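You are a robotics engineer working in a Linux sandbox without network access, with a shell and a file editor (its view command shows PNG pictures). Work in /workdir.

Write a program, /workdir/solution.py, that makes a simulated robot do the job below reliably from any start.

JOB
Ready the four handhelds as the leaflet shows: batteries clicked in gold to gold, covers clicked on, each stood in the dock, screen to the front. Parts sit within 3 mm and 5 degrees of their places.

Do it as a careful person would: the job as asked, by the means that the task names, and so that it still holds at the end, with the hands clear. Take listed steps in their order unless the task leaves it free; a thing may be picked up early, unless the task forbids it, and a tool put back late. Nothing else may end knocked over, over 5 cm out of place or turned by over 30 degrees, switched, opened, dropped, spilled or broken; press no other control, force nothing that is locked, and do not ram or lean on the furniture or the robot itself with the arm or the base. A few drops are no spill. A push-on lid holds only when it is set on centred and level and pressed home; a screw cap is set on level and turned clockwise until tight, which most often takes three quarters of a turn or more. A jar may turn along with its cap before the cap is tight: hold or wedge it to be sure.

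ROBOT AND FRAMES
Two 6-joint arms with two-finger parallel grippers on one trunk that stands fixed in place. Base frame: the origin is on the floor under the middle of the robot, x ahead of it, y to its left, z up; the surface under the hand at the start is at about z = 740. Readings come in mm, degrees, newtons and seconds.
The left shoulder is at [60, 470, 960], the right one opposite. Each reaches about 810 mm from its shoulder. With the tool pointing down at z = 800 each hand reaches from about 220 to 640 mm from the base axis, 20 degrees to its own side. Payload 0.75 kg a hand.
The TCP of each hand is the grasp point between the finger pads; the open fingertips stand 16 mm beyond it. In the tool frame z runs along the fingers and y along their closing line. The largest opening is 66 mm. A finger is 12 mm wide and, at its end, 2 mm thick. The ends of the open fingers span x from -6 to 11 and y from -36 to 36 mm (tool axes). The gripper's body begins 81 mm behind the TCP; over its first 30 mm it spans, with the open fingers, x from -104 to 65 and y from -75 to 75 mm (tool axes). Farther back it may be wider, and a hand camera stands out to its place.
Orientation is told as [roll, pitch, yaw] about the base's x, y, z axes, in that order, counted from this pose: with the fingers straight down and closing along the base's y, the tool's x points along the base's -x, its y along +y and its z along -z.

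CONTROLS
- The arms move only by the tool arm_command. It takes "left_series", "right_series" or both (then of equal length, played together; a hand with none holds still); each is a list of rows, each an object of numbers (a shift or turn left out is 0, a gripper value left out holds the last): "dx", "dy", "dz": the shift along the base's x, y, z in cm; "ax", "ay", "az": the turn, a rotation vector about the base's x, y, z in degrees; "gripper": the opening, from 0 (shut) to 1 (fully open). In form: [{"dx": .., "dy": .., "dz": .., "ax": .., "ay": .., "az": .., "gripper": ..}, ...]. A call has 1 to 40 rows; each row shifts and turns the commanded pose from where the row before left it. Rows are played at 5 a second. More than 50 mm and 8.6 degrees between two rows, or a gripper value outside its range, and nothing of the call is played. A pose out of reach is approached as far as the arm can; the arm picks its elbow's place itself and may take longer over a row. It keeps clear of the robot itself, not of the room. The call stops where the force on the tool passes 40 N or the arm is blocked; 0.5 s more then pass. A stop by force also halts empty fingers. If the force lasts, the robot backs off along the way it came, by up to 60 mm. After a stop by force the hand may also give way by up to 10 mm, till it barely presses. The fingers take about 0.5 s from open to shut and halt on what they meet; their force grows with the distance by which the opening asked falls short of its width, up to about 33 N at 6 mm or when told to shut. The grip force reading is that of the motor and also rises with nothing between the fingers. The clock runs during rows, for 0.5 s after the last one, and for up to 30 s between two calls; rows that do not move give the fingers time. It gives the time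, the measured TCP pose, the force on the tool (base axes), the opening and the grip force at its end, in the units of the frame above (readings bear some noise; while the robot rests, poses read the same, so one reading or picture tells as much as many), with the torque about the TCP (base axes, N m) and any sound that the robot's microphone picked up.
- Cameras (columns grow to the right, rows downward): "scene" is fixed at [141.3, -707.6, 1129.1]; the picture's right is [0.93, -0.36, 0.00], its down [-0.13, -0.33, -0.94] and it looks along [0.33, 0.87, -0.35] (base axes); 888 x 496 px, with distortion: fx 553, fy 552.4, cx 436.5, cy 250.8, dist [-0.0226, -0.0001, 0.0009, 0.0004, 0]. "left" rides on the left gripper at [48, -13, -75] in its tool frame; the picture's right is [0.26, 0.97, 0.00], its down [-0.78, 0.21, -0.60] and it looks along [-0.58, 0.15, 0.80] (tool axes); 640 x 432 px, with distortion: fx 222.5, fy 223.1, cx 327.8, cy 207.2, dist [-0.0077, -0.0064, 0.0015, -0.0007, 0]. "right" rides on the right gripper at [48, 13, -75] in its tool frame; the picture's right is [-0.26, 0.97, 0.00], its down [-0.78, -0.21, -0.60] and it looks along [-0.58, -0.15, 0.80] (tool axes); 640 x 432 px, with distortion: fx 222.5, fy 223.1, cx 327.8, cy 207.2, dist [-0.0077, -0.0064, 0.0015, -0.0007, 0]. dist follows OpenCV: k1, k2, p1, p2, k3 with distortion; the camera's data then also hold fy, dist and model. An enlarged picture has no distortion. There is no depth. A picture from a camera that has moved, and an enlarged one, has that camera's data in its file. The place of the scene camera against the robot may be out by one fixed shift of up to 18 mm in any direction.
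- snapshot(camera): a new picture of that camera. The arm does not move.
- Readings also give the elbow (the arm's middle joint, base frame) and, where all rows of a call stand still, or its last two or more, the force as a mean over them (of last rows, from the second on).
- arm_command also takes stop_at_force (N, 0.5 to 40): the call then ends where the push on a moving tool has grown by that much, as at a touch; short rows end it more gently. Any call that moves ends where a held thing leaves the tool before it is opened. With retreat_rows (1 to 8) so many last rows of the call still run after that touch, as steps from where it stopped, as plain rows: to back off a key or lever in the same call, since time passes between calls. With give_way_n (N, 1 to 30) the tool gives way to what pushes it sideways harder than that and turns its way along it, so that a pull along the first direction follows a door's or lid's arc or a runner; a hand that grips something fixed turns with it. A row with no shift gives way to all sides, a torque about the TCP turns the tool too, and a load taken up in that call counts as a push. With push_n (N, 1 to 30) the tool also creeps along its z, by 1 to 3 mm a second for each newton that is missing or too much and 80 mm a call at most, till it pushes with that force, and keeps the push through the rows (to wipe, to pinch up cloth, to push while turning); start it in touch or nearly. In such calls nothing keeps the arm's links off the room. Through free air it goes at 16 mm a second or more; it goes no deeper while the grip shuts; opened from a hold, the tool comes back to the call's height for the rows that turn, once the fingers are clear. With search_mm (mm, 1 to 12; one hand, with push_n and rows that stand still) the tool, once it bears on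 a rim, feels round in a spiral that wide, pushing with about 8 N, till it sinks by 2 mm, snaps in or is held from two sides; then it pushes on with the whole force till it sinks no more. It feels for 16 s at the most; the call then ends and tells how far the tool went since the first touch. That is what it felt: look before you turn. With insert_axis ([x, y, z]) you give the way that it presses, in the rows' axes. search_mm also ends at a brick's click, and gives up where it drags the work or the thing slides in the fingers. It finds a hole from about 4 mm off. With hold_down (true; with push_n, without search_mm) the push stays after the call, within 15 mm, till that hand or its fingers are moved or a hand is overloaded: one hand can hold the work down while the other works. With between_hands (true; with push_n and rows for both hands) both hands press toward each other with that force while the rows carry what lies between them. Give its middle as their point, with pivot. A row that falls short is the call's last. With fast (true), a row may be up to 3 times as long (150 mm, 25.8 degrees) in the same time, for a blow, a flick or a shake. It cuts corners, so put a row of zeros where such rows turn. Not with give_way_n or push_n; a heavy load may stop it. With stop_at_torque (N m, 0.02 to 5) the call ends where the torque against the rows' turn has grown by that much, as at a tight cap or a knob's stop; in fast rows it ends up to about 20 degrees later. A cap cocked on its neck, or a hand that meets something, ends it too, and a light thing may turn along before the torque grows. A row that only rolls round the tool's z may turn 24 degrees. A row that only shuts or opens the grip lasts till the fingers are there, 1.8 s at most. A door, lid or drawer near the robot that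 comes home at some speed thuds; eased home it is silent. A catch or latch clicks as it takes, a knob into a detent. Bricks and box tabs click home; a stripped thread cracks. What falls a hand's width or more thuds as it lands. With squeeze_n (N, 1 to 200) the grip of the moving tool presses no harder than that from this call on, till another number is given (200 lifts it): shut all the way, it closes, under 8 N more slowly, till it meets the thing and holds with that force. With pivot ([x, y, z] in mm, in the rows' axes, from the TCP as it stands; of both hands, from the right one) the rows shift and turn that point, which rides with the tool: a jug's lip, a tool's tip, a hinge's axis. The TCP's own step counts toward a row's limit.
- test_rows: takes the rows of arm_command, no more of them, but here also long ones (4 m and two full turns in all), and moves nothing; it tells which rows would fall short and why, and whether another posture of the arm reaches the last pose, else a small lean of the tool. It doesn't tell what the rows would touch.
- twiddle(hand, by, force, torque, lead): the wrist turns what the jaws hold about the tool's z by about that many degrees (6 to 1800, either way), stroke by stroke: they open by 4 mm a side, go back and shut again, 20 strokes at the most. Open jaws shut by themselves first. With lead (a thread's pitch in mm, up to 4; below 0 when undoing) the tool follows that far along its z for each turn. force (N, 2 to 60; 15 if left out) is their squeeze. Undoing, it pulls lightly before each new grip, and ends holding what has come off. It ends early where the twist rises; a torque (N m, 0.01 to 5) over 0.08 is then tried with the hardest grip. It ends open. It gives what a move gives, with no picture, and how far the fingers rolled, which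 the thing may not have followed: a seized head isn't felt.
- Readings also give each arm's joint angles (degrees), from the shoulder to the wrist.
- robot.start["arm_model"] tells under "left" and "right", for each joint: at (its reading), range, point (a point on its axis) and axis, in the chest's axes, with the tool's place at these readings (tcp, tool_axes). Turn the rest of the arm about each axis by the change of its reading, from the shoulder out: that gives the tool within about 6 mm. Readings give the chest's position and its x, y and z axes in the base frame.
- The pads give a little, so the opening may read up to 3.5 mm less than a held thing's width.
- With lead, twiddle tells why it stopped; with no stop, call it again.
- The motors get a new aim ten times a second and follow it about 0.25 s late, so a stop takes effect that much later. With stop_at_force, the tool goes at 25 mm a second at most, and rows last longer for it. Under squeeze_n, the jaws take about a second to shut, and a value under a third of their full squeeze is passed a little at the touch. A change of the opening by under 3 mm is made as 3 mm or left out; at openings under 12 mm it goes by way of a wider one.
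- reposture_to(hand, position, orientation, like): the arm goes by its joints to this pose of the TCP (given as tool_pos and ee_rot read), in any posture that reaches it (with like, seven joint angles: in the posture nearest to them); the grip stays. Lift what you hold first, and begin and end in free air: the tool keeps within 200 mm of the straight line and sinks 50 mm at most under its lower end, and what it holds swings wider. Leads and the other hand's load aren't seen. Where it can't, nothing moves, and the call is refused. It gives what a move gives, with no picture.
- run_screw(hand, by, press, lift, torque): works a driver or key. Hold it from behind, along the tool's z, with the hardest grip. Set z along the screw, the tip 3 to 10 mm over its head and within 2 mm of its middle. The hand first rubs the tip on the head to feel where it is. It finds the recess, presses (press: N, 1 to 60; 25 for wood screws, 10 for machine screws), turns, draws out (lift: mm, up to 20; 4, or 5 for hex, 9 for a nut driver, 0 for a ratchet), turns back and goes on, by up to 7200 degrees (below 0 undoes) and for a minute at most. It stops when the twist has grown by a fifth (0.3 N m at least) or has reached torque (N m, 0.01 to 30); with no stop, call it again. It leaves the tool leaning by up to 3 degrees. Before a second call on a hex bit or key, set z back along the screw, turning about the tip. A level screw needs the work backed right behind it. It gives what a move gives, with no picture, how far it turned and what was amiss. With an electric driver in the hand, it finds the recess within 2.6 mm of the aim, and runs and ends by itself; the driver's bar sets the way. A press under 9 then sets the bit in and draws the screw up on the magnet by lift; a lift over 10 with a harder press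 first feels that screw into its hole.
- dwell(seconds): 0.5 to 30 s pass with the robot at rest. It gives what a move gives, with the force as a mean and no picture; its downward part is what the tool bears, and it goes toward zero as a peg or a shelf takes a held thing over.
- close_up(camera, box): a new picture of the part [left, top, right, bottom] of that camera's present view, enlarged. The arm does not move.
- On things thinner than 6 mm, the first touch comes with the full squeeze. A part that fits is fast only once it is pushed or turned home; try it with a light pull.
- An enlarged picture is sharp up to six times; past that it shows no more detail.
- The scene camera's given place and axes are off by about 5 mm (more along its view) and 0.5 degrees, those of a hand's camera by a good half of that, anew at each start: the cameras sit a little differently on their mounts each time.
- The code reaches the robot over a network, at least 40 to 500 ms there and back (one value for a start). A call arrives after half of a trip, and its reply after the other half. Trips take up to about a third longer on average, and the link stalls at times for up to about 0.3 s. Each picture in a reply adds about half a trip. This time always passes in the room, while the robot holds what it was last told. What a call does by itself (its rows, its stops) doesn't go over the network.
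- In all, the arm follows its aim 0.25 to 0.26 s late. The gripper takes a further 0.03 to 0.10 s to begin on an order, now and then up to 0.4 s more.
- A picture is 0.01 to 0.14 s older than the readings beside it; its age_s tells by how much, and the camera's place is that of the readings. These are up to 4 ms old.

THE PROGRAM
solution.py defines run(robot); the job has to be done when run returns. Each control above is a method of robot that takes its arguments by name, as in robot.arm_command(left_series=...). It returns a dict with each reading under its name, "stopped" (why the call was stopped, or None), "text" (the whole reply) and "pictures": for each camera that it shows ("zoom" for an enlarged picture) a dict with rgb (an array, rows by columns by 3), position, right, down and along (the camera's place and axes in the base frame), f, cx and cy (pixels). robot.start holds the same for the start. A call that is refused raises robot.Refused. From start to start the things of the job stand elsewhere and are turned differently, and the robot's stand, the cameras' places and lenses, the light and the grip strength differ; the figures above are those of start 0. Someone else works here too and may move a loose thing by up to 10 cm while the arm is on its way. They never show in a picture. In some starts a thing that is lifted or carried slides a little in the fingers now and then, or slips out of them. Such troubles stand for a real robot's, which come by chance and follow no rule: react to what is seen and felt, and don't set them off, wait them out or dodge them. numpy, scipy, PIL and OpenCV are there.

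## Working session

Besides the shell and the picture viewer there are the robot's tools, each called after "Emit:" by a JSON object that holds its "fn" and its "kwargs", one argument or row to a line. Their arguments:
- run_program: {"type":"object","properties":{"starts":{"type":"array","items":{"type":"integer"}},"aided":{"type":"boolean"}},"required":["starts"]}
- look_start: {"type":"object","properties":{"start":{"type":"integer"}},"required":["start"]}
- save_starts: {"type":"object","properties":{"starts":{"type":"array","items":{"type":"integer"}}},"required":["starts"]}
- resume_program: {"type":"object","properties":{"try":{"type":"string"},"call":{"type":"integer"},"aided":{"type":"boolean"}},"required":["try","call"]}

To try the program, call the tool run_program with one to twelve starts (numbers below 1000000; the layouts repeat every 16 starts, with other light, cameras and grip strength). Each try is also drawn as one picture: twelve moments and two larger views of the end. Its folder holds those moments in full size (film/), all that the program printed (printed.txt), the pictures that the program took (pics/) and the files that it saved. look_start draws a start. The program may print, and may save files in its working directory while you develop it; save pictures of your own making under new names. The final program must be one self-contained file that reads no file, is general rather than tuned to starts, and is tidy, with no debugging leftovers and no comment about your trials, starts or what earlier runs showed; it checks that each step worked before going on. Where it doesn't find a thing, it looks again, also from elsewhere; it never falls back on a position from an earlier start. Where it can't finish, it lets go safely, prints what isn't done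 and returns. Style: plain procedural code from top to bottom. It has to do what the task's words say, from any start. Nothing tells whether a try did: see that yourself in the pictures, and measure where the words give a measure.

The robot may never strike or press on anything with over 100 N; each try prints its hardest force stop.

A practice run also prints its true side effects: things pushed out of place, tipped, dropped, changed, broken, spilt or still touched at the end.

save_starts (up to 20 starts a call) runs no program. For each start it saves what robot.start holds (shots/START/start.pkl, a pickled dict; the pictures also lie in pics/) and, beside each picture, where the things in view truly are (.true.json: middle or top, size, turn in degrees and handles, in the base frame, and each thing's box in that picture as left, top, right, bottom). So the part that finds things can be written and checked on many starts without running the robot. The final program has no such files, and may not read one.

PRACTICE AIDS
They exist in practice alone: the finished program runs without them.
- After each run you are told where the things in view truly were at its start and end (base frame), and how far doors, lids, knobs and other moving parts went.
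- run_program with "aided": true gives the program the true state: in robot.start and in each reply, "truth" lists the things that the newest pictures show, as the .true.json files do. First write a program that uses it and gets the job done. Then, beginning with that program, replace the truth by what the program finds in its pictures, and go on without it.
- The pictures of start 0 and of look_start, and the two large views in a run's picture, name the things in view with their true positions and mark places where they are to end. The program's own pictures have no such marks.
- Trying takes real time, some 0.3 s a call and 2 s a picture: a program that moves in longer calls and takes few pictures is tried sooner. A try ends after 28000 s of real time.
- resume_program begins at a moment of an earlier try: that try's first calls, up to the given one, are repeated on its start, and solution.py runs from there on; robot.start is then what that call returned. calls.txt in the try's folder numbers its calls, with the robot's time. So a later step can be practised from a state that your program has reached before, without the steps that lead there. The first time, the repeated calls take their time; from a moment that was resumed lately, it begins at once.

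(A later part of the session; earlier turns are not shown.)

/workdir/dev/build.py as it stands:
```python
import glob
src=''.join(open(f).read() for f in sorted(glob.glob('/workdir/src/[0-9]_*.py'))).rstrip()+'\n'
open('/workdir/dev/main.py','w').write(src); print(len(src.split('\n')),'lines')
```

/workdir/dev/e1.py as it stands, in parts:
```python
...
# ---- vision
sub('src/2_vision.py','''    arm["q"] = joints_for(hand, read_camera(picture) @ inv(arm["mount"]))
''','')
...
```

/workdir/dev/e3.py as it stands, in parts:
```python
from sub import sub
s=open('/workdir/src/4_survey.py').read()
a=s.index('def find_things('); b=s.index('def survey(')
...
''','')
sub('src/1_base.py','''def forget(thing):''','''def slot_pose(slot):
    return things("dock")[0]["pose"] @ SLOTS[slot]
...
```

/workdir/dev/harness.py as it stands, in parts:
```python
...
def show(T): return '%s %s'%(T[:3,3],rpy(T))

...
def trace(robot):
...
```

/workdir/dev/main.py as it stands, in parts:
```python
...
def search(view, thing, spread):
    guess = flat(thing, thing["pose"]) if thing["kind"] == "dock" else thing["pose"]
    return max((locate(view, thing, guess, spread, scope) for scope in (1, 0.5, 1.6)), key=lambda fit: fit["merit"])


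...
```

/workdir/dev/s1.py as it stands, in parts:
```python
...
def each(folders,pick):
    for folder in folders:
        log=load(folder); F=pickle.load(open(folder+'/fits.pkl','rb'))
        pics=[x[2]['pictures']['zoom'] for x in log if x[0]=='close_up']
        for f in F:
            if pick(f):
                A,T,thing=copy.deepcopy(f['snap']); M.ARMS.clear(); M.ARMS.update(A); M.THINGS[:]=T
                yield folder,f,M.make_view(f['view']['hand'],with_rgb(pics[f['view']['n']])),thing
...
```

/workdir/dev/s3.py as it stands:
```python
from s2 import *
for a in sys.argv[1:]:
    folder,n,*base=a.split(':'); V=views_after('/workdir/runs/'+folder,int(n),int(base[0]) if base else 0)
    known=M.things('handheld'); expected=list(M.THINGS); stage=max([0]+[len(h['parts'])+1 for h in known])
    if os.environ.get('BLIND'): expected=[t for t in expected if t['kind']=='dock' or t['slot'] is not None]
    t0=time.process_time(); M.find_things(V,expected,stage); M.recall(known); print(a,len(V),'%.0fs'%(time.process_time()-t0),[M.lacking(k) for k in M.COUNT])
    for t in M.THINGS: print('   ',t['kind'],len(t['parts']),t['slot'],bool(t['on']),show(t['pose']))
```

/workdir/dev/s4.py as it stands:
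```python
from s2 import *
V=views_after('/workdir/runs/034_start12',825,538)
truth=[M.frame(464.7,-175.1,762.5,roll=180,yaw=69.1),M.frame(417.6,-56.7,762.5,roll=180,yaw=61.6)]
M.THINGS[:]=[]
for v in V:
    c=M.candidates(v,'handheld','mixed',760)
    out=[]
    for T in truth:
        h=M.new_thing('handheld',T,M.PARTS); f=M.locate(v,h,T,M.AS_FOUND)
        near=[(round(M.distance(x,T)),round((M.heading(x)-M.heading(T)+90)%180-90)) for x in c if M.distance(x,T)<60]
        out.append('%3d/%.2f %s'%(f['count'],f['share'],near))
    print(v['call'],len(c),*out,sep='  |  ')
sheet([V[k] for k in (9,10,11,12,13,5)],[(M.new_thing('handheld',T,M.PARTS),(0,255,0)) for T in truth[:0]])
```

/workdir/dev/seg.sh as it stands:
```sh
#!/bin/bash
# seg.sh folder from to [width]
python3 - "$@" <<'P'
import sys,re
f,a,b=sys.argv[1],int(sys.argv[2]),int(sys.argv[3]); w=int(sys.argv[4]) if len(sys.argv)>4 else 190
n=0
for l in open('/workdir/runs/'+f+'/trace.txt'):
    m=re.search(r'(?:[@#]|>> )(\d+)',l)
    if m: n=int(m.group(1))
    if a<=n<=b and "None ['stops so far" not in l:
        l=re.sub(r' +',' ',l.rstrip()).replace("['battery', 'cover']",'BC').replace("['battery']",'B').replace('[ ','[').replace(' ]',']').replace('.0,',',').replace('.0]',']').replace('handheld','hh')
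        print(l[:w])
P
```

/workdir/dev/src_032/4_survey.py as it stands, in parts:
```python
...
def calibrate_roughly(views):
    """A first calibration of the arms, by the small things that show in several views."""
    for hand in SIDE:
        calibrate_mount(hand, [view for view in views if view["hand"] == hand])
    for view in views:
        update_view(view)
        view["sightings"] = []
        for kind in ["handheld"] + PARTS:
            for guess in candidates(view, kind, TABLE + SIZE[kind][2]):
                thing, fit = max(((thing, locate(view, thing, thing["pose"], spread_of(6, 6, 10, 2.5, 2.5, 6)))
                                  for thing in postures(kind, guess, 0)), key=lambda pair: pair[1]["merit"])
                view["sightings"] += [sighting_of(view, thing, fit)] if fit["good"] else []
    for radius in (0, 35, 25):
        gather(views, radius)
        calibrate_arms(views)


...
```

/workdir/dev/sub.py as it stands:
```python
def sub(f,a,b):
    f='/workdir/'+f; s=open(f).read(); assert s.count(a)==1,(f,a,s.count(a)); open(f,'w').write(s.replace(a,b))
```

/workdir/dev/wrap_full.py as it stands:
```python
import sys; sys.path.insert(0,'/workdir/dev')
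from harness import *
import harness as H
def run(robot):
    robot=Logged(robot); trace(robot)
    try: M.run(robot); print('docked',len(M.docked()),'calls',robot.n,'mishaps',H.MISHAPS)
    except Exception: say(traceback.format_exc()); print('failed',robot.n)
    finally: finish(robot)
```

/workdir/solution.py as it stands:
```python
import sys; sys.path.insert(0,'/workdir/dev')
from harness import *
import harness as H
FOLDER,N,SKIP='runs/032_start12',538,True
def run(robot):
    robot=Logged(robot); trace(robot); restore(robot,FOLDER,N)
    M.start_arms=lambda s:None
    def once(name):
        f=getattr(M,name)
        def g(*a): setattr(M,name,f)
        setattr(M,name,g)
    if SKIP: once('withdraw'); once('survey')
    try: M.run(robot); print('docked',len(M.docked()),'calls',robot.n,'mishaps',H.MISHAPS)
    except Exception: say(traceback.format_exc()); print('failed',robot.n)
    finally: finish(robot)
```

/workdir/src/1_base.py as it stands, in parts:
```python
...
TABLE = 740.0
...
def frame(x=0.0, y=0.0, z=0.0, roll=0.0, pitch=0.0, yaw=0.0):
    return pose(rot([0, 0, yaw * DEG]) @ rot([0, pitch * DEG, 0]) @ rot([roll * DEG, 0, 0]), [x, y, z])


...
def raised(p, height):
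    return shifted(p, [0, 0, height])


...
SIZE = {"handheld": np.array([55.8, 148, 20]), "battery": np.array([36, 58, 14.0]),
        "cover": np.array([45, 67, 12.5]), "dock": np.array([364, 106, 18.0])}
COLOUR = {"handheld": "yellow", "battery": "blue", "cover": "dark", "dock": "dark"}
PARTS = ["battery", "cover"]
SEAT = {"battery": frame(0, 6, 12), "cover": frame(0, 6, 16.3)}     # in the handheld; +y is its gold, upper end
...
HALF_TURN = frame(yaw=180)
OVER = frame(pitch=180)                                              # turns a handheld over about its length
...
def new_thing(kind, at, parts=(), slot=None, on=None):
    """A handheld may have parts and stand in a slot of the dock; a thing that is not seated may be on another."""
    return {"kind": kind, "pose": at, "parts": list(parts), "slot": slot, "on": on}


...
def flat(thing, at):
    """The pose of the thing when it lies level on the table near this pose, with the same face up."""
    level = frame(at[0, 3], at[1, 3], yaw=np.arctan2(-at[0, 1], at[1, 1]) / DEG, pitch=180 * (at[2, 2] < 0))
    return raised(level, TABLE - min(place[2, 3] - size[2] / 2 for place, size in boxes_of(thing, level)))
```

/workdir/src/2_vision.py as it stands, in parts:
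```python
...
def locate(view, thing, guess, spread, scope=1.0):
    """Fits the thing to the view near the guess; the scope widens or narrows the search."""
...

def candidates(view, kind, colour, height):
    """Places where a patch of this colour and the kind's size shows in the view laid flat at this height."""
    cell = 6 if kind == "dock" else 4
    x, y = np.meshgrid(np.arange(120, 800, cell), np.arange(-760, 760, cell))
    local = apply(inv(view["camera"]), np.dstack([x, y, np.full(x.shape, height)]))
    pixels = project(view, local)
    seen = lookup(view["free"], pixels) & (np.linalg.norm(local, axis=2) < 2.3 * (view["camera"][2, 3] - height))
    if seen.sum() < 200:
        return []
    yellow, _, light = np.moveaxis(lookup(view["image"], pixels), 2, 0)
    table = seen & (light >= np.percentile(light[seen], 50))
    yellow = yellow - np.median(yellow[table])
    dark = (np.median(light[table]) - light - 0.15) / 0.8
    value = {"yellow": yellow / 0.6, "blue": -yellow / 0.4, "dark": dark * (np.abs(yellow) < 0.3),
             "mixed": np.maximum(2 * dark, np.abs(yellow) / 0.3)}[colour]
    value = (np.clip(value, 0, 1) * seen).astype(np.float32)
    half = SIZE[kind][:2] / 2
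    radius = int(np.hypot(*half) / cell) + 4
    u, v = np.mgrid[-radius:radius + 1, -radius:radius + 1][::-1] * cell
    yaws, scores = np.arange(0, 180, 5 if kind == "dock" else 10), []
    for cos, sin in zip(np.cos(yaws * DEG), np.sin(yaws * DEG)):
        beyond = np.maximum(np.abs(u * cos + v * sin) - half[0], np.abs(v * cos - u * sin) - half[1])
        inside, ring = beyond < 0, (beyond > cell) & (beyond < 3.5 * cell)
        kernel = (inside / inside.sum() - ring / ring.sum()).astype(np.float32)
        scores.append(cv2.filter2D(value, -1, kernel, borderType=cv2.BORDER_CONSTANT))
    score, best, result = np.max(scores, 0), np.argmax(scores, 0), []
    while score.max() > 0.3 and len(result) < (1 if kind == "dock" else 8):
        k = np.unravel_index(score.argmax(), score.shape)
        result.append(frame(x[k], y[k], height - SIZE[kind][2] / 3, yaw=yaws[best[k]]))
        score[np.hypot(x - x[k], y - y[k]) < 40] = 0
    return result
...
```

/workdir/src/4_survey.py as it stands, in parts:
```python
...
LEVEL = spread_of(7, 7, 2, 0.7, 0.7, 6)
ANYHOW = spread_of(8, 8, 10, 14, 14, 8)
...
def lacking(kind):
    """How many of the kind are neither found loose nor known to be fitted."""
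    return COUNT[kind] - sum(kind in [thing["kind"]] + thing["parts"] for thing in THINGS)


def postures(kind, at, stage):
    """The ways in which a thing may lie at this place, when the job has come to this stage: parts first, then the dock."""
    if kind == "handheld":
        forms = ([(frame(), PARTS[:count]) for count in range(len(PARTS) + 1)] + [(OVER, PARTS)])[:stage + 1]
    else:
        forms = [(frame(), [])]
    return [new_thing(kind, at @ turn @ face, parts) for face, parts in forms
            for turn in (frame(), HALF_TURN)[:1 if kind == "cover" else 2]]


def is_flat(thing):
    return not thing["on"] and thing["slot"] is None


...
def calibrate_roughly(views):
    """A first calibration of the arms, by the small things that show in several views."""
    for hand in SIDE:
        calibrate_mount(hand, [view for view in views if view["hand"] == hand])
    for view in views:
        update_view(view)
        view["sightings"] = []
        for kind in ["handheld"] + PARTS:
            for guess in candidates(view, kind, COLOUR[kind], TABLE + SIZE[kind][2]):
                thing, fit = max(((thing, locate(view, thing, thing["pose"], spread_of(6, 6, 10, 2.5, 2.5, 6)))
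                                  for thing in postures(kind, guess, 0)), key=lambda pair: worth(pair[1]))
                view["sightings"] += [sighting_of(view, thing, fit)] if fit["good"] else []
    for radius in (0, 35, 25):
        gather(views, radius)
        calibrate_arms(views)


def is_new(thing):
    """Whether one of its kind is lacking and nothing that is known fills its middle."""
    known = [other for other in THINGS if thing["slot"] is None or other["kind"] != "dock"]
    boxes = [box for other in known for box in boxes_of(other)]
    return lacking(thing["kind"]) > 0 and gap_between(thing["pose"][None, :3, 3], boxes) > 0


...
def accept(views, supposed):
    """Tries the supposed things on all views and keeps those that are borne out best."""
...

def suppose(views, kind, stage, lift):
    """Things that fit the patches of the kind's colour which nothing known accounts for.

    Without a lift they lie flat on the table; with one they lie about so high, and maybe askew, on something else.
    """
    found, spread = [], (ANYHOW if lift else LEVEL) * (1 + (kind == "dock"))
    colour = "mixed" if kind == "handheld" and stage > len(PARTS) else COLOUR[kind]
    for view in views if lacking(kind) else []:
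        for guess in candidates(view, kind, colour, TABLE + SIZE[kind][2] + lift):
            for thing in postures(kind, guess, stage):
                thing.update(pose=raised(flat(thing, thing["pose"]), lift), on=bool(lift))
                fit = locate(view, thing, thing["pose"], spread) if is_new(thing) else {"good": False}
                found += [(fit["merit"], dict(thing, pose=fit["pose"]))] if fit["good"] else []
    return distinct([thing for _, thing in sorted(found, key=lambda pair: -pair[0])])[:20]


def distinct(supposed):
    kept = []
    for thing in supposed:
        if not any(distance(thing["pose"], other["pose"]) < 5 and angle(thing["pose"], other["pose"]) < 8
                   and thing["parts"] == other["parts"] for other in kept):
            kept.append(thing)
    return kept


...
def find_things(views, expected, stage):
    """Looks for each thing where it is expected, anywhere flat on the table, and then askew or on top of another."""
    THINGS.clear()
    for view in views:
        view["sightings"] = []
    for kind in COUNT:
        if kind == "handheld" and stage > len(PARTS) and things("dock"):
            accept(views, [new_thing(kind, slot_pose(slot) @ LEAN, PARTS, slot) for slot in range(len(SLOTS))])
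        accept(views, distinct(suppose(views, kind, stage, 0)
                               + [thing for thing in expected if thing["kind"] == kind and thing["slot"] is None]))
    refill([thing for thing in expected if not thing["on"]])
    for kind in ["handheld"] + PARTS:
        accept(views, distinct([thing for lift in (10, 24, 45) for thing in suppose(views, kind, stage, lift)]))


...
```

View /workdir/dev/v.png

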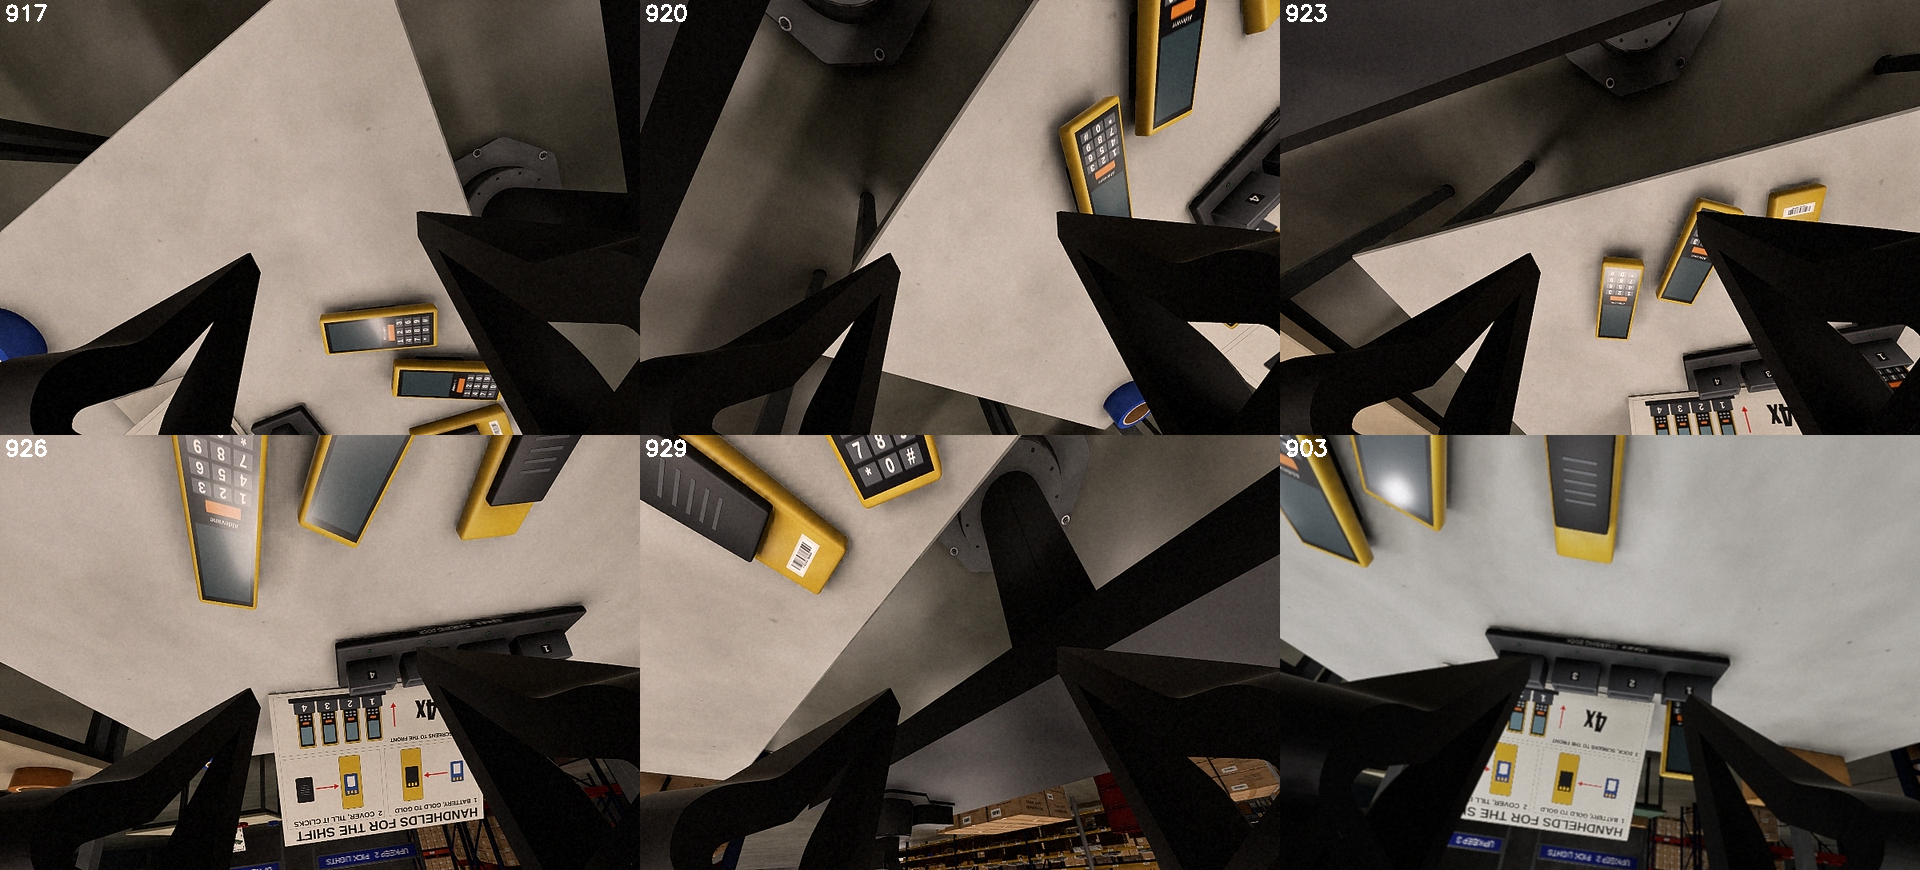

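```bash
cd /workdir && cat > dev/e4.py <<'P'
from sub import sub
sub('src/1_base.py','''COLOUR = {"handheld": "yellow", "battery": "blue", "cover": "dark", "dock": "dark"}
''','')
sub('src/2_vision.py','''def candidates(view, kind, colour, height):
    """Places where a patch of this colour and the kind's size shows in the view laid flat at this height."""''','''def candidates(view, kind, height, rim=np.inf):
    """Places where a patch of the kind's colour and size, or its rim, shows in the view laid flat at this height."""''')
sub('src/2_vision.py','''    dark = (np.median(light[table]) - light - 0.15) / 0.8
    value = {"yellow": yellow / 0.6, "blue": -yellow / 0.4, "dark": dark * (np.abs(yellow) < 0.3),
             "mixed": np.maximum(2 * dark, np.abs(yellow) / 0.3)}[colour]
''','''    dark = (np.median(light[table]) - light - 0.15) / 0.8 * (np.abs(yellow) < 0.3)
    value = {"handheld": yellow / 0.6, "battery": -yellow / 0.4}.get(kind, dark)
''')
sub('src/2_vision.py','''        inside, ring = beyond < 0, (beyond > cell) & (beyond < 3.5 * cell)''','''        inside, ring = (beyond < 0) & (beyond > -rim), (beyond > cell) & (beyond < 3.5 * cell)''')
sub('src/4_survey.py','candidates(view, kind, COLOUR[kind], TABLE + SIZE[kind][2]):','candidates(view, kind, TABLE + SIZE[kind][2]):')
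s=open('/workdir/src/4_survey.py').read()
a=s.index('def suppose('); b=s.index('def distinct(')
s=s[:a]+'''def hints(view, kind, stage, lift):
    """Postures for the patches of the kind's colour in the view; a handheld with its screen up shows only a yellow rim."""
    height = TABLE + SIZE[kind][2] + lift
    result = [thing for guess in candidates(view, kind, height) for thing in postures(kind, guess, stage)]
    if kind == "handheld" and stage > len(PARTS):
        result += [new_thing(kind, guess @ turn @ OVER, PARTS)
                   for guess in candidates(view, kind, height + 8, rim=5) for turn in (frame(), HALF_TURN)]
    return result


def suppose(views, kind, stage, lift):
    """Things that fit the patches which nothing known accounts for.

    Without a lift they lie flat on the table; with one they lie about so high, and maybe askew, on something else.
    """
    found, spread = [], (ANYHOW if lift else LEVEL) * (1 + (kind == "dock"))
    for view in views if lacking(kind) else []:
        for thing in hints(view, kind, stage, lift):
            thing.update(pose=raised(flat(thing, thing["pose"]), lift), on=bool(lift))
            fit = locate(view, thing, thing["pose"], spread) if is_new(thing) else {"good": False}
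            found += [(fit["merit"], dict(thing, pose=fit["pose"]))] if fit["good"] else []
    return distinct([thing for _, thing in sorted(found, key=lambda pair: -pair[0])])[:20]


'''+s[b:]
a=s.index('def postures('); b=s.index('def is_flat(')
s=s[:a]+'''def postures(kind, at, stage):
    """The ways in which a thing may lie at this place; the stage tells how many parts a handheld may have by now."""
    fittings = [PARTS[:count] for count in range(len(PARTS) + 1) if count <= stage * (kind == "handheld")]
    return [new_thing(kind, at @ turn, parts) for parts in fittings for turn in (frame(), HALF_TURN)[:2 - (kind == "cover")]]


'''+s[b:]
open('/workdir/src/4_survey.py','w').write(s)
sub('src/4_survey.py','''        accept(views, distinct([thing for lift in (10, 24, 45) for thing in suppose(views, kind, stage, lift)]))
''','''        if kind == "handheld" or lacking(kind) > lacking("handheld"):
            accept(views, distinct([thing for lift in (10, 24, 45) for thing in suppose(views, kind, stage, lift)]))
''')
sub('dev/s4.py',"M.candidates(v,'handheld','mixed',760)","M.candidates(v,'handheld',768,rim=5)")
P
cd dev && python3 e4.py && python3 build.py && python3 s4.py
```

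```text
1627 lines
888  |  0  |    0/0.00 []  |    0/0.00 []
891  |  1  |    0/0.00 []  |    0/0.00 []
894  |  3  |    0/0.00 []  |   55/0.85 []
897  |  4  |    0/0.00 []  |    0/0.00 []
900  |  3  |   47/0.73 []  |   62/0.74 []
903  |  4  |  147/0.71 [(10, 1)]  |  114/0.77 []
906  |  3  |   82/0.62 []  |  179/0.64 [(2, -2), (43, -2), (45, 88)]
911  |  0  |   11/0.55 []  |    0/0.00 []
914  |  0  |   16/0.70 []  |    0/0.00 []
917  |  5  |  192/0.53 [(4, 1), (52, 1)]  |  189/0.61 [(8, -2)]
920  |  2  |  171/0.68 [(3, 1)]  |  167/0.71 [(13, -2)]
923  |  5  |  261/0.76 [(4, 1), (40, 1), (50, 1)]  |  193/0.71 [(4, -2)]
926  |  3  |  236/0.82 [(4, 1), (46, 1)]  |  113/0.69 []
929  |  2  |    0/0.00 []  |   45/0.75 []
```

```bash
cd /workdir/dev && (BLIND=1 python3 s3.py 034_start12:825:538 > p2b.txt 2>&1 &
cat > s5.py <<'P'
from s1 import *
import s1
for folder in sorted(glob.glob('/workdir/runs/028_*')+glob.glob('/workdir/runs/032_start[89]')+glob.glob('/workdir/runs/032_start1[03]')):
    for fo,f,v,thing in each([folder],lambda f:not f['ok'] and f['snap'][2]['kind']=='handheld'):
        fit=M.search(v,thing,f['spread']); w=M.search(v,thing,f['spread']*2.5)
        print(fo[-12:],f['view']['call'],f['spread'][:3],'%d/%.2f %d/%.2f'%(fit['count'],fit['share'],w['count'],w['share']),show(M.inv(thing['pose'])@fit['pose']))
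P
python3 s5.py; wait); cat p2b.txt; grep -h "^  see.*handheld" ../runs/032_start{8,9,10,13}/trace.txt ../runs/036*/trace.txt | sed -E 's/.*\] ([0-9]+)\/([0-9.]+) .*/\2/' | sort -n | uniq -c | head -12
```

```text
/028_start11 519 [7. 7. 7.] 274/0.80 274/0.80 [ 0.4 -1.3 -4.3] [-0.8  0.5  0.3]
/028_start14 732 [7. 7. 7.] 308/0.90 308/0.90 [ 2.5  1.  -3.4] [-1.   0.6  0.4]
034_start12:825:538 14 15s [0, 0, 0, 0]
    dock 0 None False [692.6  91.5 749. ] [  0.   0. -89.]
    handheld 2 0 False [704.2 227.9 838. ] [104.9   0.9  89.5]
    handheld 2 None False [435.9  65.8 750. ] [  0.    0.  -91.9]
    handheld 2 None False [ 465.  -174.8  762.5] [180.    0.   69.4]
    handheld 2 None False [417.4 -57.  762.5] [180.    0.   61.7]
      1 0.67
      1 0.71
      2 0.73
      3 0.74
      3 0.76
      2 0.77
      6 0.78
      6 0.79
     12 0.80
     13 0.81
     10 0.82
     12 0.83
```

```bash
cd /workdir && python3 dev/build.py && cp dev/wrap_full.py solution.py && python3 -m pyflakes dev/main.py 2>&1 | head
```

```text
1627 lines
python3.13: No module named pyflakes
```

Emit:
{"fn": "run_program", "kwargs": {
  "starts": [16,28,29,18,20,21],
  "aided": true
}}

```text
start 16: the program ran to its end; ended at 1134 s after 923 calls; force stops 0; side effects: none; picture: runs/037_start16/film.png
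truly, at the start (base frame, mm): charging dock middle [588.0, 170.0, 771.0], turned 107.0 degrees; handheld middle [389.0, 276.0, 750.0], turned -90.0 degrees; handheld middle [365.0, 189.0, 750.0], turned -98.0 degrees; handheld middle [373.0, 78.0, 750.0], turned -81.0 degrees; handheld middle [351.0, -26.0, 750.0], turned -80.0 degrees; battery middle [681.0, 438.0, 747.0], turned -147.0 degrees; battery cover middle [340.0, -123.0, 746.0], turned 48.0 degrees; battery middle [568.0, 600.0, 747.0], turned 7.0 degrees; battery cover middle [356.0, -265.0, 746.0], turned -53.0 degrees; battery middle [402.0, 398.0, 747.0], turned -84.0 degrees; battery cover middle [504.0, -151.0, 746.0], turned -159.0 degrees; battery middle [356.0, 622.0, 747.0], turned 168.0 degrees; battery cover middle [598.0, -190.0, 746.0], turned -91.0 degrees
truly, at the end (base frame, mm): charging dock middle [588.0, 170.0, 771.0], turned 107.0 degrees; handheld middle [534.0, 291.0, 838.0], turned -73.0 degrees; handheld middle [560.0, 207.0, 838.0], turned -73.0 degrees; handheld middle [587.0, 123.0, 838.0], turned -73.0 degrees; handheld middle [613.0, 39.0, 838.0], turned -73.0 degrees; battery middle [574.0, 119.0, 841.0], turned -72.0 degrees; battery cover middle [544.0, 201.0, 840.0], turned -73.0 degrees; battery middle [548.0, 203.0, 841.0], turned -72.0 degrees; battery cover middle [517.0, 285.0, 840.0], turned 107.0 degrees; battery middle [600.0, 35.0, 841.0], turned -73.0 degrees; battery cover middle [596.0, 34.0, 840.0], turned 107.0 degrees; battery middle [521.0, 287.0, 841.0], turned -73.0 degrees; battery cover middle [570.0, 118.0, 840.0], turned 108.0 degrees
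docked 4 calls 923 mishaps ['70:the left hand was stopped: stopped in row 6 (left hand): the held thing left the tool; the commanded pose is now the measured one.']

start 28: the program ran to its end; ended at 1384 s after 1039 calls; force stops 0; side effects: none; picture: runs/037_start28/film.png
truly, at the start (base frame, mm): charging dock middle [643.0, 102.0, 771.0], turned -102.0 degrees; handheld middle [432.0, 270.0, 750.0], turned -80.0 degrees; handheld middle [450.0, 170.0, 750.0], turned -80.0 degrees; handheld middle [428.0, 69.0, 750.0], turned -90.0 degrees; handheld middle [411.0, -49.0, 750.0], turned -114.0 degrees; battery middle [460.0, 608.0, 747.0], turned 71.0 degrees; battery cover middle [419.0, -161.0, 746.0], turned -94.0 degrees; battery middle [360.0, 589.0, 747.0], turned 50.0 degrees; battery cover middle [428.0, -270.0, 746.0], turned -110.0 degrees; battery middle [675.0, 344.0, 747.0], turned -107.0 degrees; battery cover middle [643.0, -180.0, 746.0], turned 38.0 degrees; battery middle [558.0, 417.0, 747.0], turned 23.0 degrees; battery cover middle [622.0, -276.0, 746.0], turned -66.0 degrees
truly, at the end (base frame, mm): charging dock middle [643.0, 102.0, 771.0], turned -102.0 degrees; handheld middle [649.0, 56.0, 838.0], turned 78.0 degrees; handheld middle [631.0, -31.0, 838.0], turned 78.0 degrees; handheld middle [667.0, 142.0, 838.0], turned 78.0 degrees; handheld middle [685.0, 228.0, 838.0], turned 78.0 degrees; battery middle [680.0, 139.0, 841.0], turned 78.0 degrees; battery cover middle [648.0, -35.0, 840.0], turned -102.0 degrees; battery middle [644.0, -34.0, 841.0], turned 78.0 degrees; battery cover middle [666.0, 53.0, 840.0], turned -102.0 degrees; battery middle [698.0, 225.0, 841.0], turned 78.0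 degrees
docked 4 calls 1039 mishaps []

start 29: the program ran to its end; ended at 1104 s after 976 calls; force stops 0; side effects: none; picture: runs/037_start29/film.png
truly, at the start (base frame, mm): charging dock middle [593.0, -52.0, 771.0], turned -94.0 degrees; handheld middle [377.0, 164.0, 750.0], turned -93.0 degrees; handheld middle [392.0, 33.0, 750.0], turned 91.0 degrees; handheld middle [396.0, -72.0, 750.0], turned -89.0 degrees; handheld middle [375.0, -183.0, 750.0], turned -73.0 degrees; battery middle [406.0, 411.0, 747.0], turned -113.0 degrees; battery cover middle [329.0, -302.0, 746.0], turned -15.0 degrees; battery middle [323.0, 402.0, 747.0], turned -155.0 degrees; battery cover middle [382.0, -438.0, 746.0], turned -83.0 degrees; battery middle [386.0, 246.0, 747.0], turned 170.0 degrees; battery cover middle [524.0, -287.0, 746.0], turned -85.0 degrees; battery middle [618.0, 336.0, 747.0], turned -3.0 degrees; battery cover middle [595.0, -394.0, 746.0], turned -112.0 degrees
truly, at the end (base frame, mm): charging dock middle [593.0, -52.0, 771.0], turned -94.0 degrees; handheld middle [599.0, -185.0, 838.0], turned 86.0 degrees; handheld middle [605.0, -97.0, 838.0], turned 86.0 degrees; handheld middle [618.0, 79.0, 838.0], turned 86.0 degrees; handheld middle [612.0, -9.0, 838.0], turned 86.0 degrees; battery middle [612.0, -186.0, 841.0], turned 86.0 degrees; battery cover middle [616.0, -187.0, 840.0], turned -94.0 degrees; battery middle [625.0, -10.0, 841.0], turned 86.0 degrees; battery middle [631.0, 78.0, 841.0], turned 86.0 degrees; battery middle [618.0, -98.0, 841.0], turned 86.0 degrees; battery cover middle [622.0, -99.0, 840.0], turned -94.0 degrees
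docked 4 calls 976 mishaps []

start 18: the program ran to its end; ended at 1347 s after 1042 calls; force stops 0; side effects: none; picture: runs/037_start18/film.png
truly, at the start (base frame, mm): charging dock middle [557.0, 74.0, 771.0], turned -105.0 degrees; handheld middle [312.0, 230.0, 750.0], turned -82.0 degrees; handheld middle [296.0, 121.0, 750.0], turned -97.0 degrees; handheld middle [316.0, 12.0, 750.0], turned -88.0 degrees; handheld middle [313.0, -87.0, 750.0], turned -75.0 degrees; battery middle [335.0, 373.0, 747.0], turned -39.0 degrees; battery cover middle [298.0, -198.0, 746.0], turned 151.0 degrees; battery middle [454.0, 377.0, 747.0], turned -169.0 degrees; battery cover middle [415.0, -373.0, 746.0], turned -97.0 degrees; battery middle [546.0, 374.0, 747.0], turned 61.0 degrees; battery cover middle [532.0, -185.0, 746.0], turned -54.0 degrees; battery middle [374.0, 520.0, 747.0], turned 91.0 degrees; battery cover middle [392.0, -266.0, 746.0], turned -100.0 degrees
truly, at the end (base frame, mm): charging dock middle [557.0, 74.0, 771.0], turned -105.0 degrees; handheld middle [537.0, -58.0, 838.0], turned 75.0 degrees; handheld middle [606.0, 197.0, 838.0], turned 75.0 degrees; handheld middle [560.0, 28.0, 838.0], turned 75.0 degrees; handheld middle [583.0, 113.0, 838.0], turned 75.0 degrees; battery middle [596.0, 109.0, 841.0], turned 75.0 degrees; battery cover middle [623.0, 193.0, 840.0], turned 75.0 degrees; battery middle [573.0, 24.0, 841.0], turned 75.0 degrees; battery cover middle [600.0, 108.0, 840.0], turned -105.0 degrees; battery middle [549.0, -62.0, 841.0], turned 75.0 degrees; battery middle [619.0, 194.0, 841.0], turned 75.0 degrees; battery cover middle [553.0, -63.0, 840.0], turned -105.0 degrees
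docked 4 calls 1042 mishaps ['748:the right hand did not get hold of the handheld.']

start 20: the program ran to its end; ended at 1217 s after 952 calls; force stops 0; side effects: none; picture: runs/037_start20/film.png
truly, at the start (base frame, mm): charging dock middle [507.0, 63.0, 771.0], turned -77.0 degrees; handheld middle [291.0, 213.0, 750.0], turned -91.0 degrees; handheld middle [277.0, 121.0, 750.0], turned -83.0 degrees; handheld middle [291.0, 37.0, 750.0], turned -88.0 degrees; handheld middle [281.0, -106.0, 750.0], turned -86.0 degrees; battery middle [285.0, 326.0, 747.0], turned -128.0 degrees; battery cover middle [273.0, -211.0, 746.0], turned -87.0 degrees; battery middle [463.0, 433.0, 747.0], turned -112.0 degrees; battery cover middle [397.0, -365.0, 746.0], turned -116.0 degrees; battery middle [512.0, 310.0, 747.0], turned 67.0 degrees; battery cover middle [414.0, -188.0, 746.0], turned -113.0 degrees; battery middle [244.0, 508.0, 747.0], turned 144.0 degrees; battery cover middle [389.0, -285.0, 746.0], turned -90.0 degrees
truly, at the end (base frame, mm): charging dock middle [507.0, 63.0, 771.0], turned -77.0 degrees; handheld middle [531.0, 24.0, 838.0], turned 103.0 degrees; handheld middle [511.0, 110.0, 838.0], turned 103.0 degrees; handheld middle [551.0, -63.0, 838.0], turned 103.0 degrees; handheld middle [492.0, 195.0, 838.0], turned 103.0 degrees; battery middle [564.0, -60.0, 841.0], turned 103.0 degrees; battery middle [524.0, 113.0, 841.0], turned 103.0 degrees; battery middle [544.0, 27.0, 841.0], turned 103.0 degrees; battery cover middle [508.0, 199.0, 840.0], turned -77.0 degrees; battery middle [504.0, 198.0, 841.0], turned 103.0 degrees; battery cover middle [528.0, 114.0, 840.0], turned -77.0 degrees
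docked 4 calls 952 mishaps []

start 21: the program ran to its end; ended at 1269 s after 895 calls; force stops 0; side effects: none; picture: runs/037_start21/film.png
truly, at the start (base frame, mm): charging dock middle [560.0, 0.0, 771.0], turned -86.0 degrees; handheld middle [359.0, 168.0, 750.0], turned -88.0 degrees; handheld middle [304.0, 86.0, 750.0], turned -86.0 degrees; handheld middle [313.0, -15.0, 750.0], turned -106.0 degrees; handheld middle [320.0, -112.0, 750.0], turned -94.0 degrees; battery middle [407.0, 264.0, 747.0], turned -5.0 degrees; battery cover middle [278.0, -249.0, 746.0], turned -70.0 degrees; battery middle [544.0, 346.0, 747.0], turned -151.0 degrees; battery cover middle [335.0, -364.0, 746.0], turned -99.0 degrees; battery middle [289.0, 343.0, 747.0], turned 77.0 degrees; battery cover middle [432.0, -207.0, 746.0], turned -164.0 degrees; battery middle [391.0, 497.0, 747.0], turned -179.0 degrees; battery cover middle [434.0, -355.0, 746.0], turned -75.0 degrees
truly, at the end (base frame, mm): charging dock middle [560.0, 0.0, 771.0], turned -86.0 degrees; handheld middle [586.0, -131.0, 838.0], turned 94.0 degrees; handheld middle [579.0, -43.0, 838.0], turned 94.0 degrees; handheld middle [572.0, 45.0, 838.0], turned 94.0 degrees; handheld middle [565.0, 133.0, 838.0], turned 94.0 degrees; battery middle [599.0, -130.0, 841.0], turned 94.0 degrees; battery cover middle [583.0, 134.0, 840.0], turned 94.0 degrees; battery middle [585.0, 46.0, 841.0], turned 94.0 degrees; battery cover middle [589.0, 47.0, 840.0], turned -86.0 degrees; battery middle [578.0, 134.0, 841.0], turned 94.0 degrees; battery cover middle [596.0, -42.0, 840.0], turned 94.0 degrees; battery middle [592.0, -42.0, 841.0], turned 94.0 degrees; battery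 cover middle [603.0, -130.0, 840.0], turned -85.0 degrees
docked 4 calls 895 mishaps []
```

```bash
cd /workdir && dev/seg.sh 037_start18 722 756 165; cat > dev/stats.py <<'P'
import sys,re,glob
import numpy as np
for f in sorted(sum([glob.glob('/workdir/runs/'+a+'/trace.txt') for a in sys.argv[1:]],[])):
    L=open(f).read().split('\n'); out=[]; cur=None
    for l in L:
        if l.startswith('fit_part'): cur=[l.split()[4][0],0,0,None]; out.append(cur)
        elif re.match(r'(move_|withdraw|drag|survey)',l): cur=None
        elif cur and l.startswith('  press'):
            m=re.search(r'\d+ (\d+) \[(.*?)\] F \[(.*?)\] (\w+)',l); F=[float(x) for x in m.group(3).split()]
            if m.group(1)=='9': cur[1]+=1
            else: cur[2]=F[2]; cur[3]=m.group(4)=='True'
    docks=[];cur=None
    for l in L:
        if l.startswith('dock @'): cur=[]; docks.append(cur)
        elif re.match(r'(move_|withdraw|survey)',l): cur=None
        elif cur is not None and l.startswith('  press'):
            m=re.search(r'\d+ (\d+) \[(.*?)\] F \[(.*?)\]',l); cur.append('%s:%s'%(m.group(1),m.group(2).split()[2]))
    low=[(float(m.group(2)),l.split()[1],l.split()[2][:3]) for l in L if l.startswith('  see') for m in [re.search(r' (\d+)/([\d.]+) (\d|moved)',l)] if float(m.group(2))<(0.55 if 'dock' in l else 0.72)]
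    print(f.split('/')[-2],' '.join('%s%s%.0f%s'%(k,'x%d:'%n if n>1 else '',F,'' if c else '!') for k,n,F,c in out),'|',' '.join('/'.join(d) for d in docks),'|',[l[9:13] for l in L if l.startswith('found')],low[:6])
P
python3 dev/stats.py '037_*'
```

```text
 approach @725 0 True [0.4 -0.6 -0.4 -0. -0.1 0.1] F [0.3 -0.6 2.8]
 see #729 hh BC 214/0.97 moved [0.2 -0.1 -0.3] [0.4 0. -0.1] at [304.3 233.7 780.2] [-0.2 0.7 -81.6] true [308, 233, 780] yaw -81.0 tilt 1
hand_over @729 t=896 left [0. 47. -12.3] [-0. -10. 90.]
 see #734 hh BC 292/0.85 moved [1.6 0.2 -4.1] [-1.1 0.4 0.4] at [329.2 -2.1 916.4] [73.5 -0.2 -179.5] true [335, 1, 917] yaw -180.0 tilt 74
 approach @737 36 True [-4.6 0.2 -0. 0.2 -0. 0.6] F [-4.5 -3.6 3.3]
 see #739 hh BC 287/0.84 moved [-0. 0.1 -0.5] [0. 0.1 -0.] at [329.1 -2.1 915.5] [73.5 -0.2 -179.5] true [335, 1, 916] yaw -180.0 tilt 74
 approach @746 0 True [2.2 -0.3 0.1 0.1 0.2 -0.3] F [-0.2 -7.8 1.8]
Looking the table over again: the right hand did not get hold of the hh.
withdraw @748 t=924
set_down @751 t=931 left
037_start16 b15 b16 b12 b10 c14 c13 c12 c17 | 6:1.7 6:0.7 6:1.7 6:3.3/14:3.3 | ['22s ', '25s ', '5s ['] [(0.69, '#782', 'han'), (0.61, '#845', 'han'), (0.63, '#852', 'han'), (0.58, '#870', 'han')]
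037_start18 b16 b10 b21 b20 c15 c18 c9 c20 | 6:-0.5 6:-0.4 6:0.1 6:-0.1 | ['24s ', '16s ', '5s ['] []
037_start20 bx2:21 b13 b18 b12 c23 c14 c22 c17 | 6:-0.7 6:-0.5 6:0.6 6:-0.5 | ['21s ', '4s ['] []
037_start21 b15 b14 b7 b12 c14 c22 c17 c24 | 6:1.3 6:-0. 6:0.2 6:0.8 | ['24s ', '4s ['] []
037_start28 b11 b15 b20 b19 c19 cx2:19 c19 c17 | 6:-1.2 6:0.1 6:0.4 6:0.3 | ['23s ', '12s '] []
037_start29 b12 b14 b19 b33! b12 c14 c18 c20 cx2:18 | 6:-1.4 6:1.2 6:-0.1 6:0.4 | ['24s ', '5s ['] [(0.67, '#206', 'bat'), (0.7, '#215', 'bat')]
```

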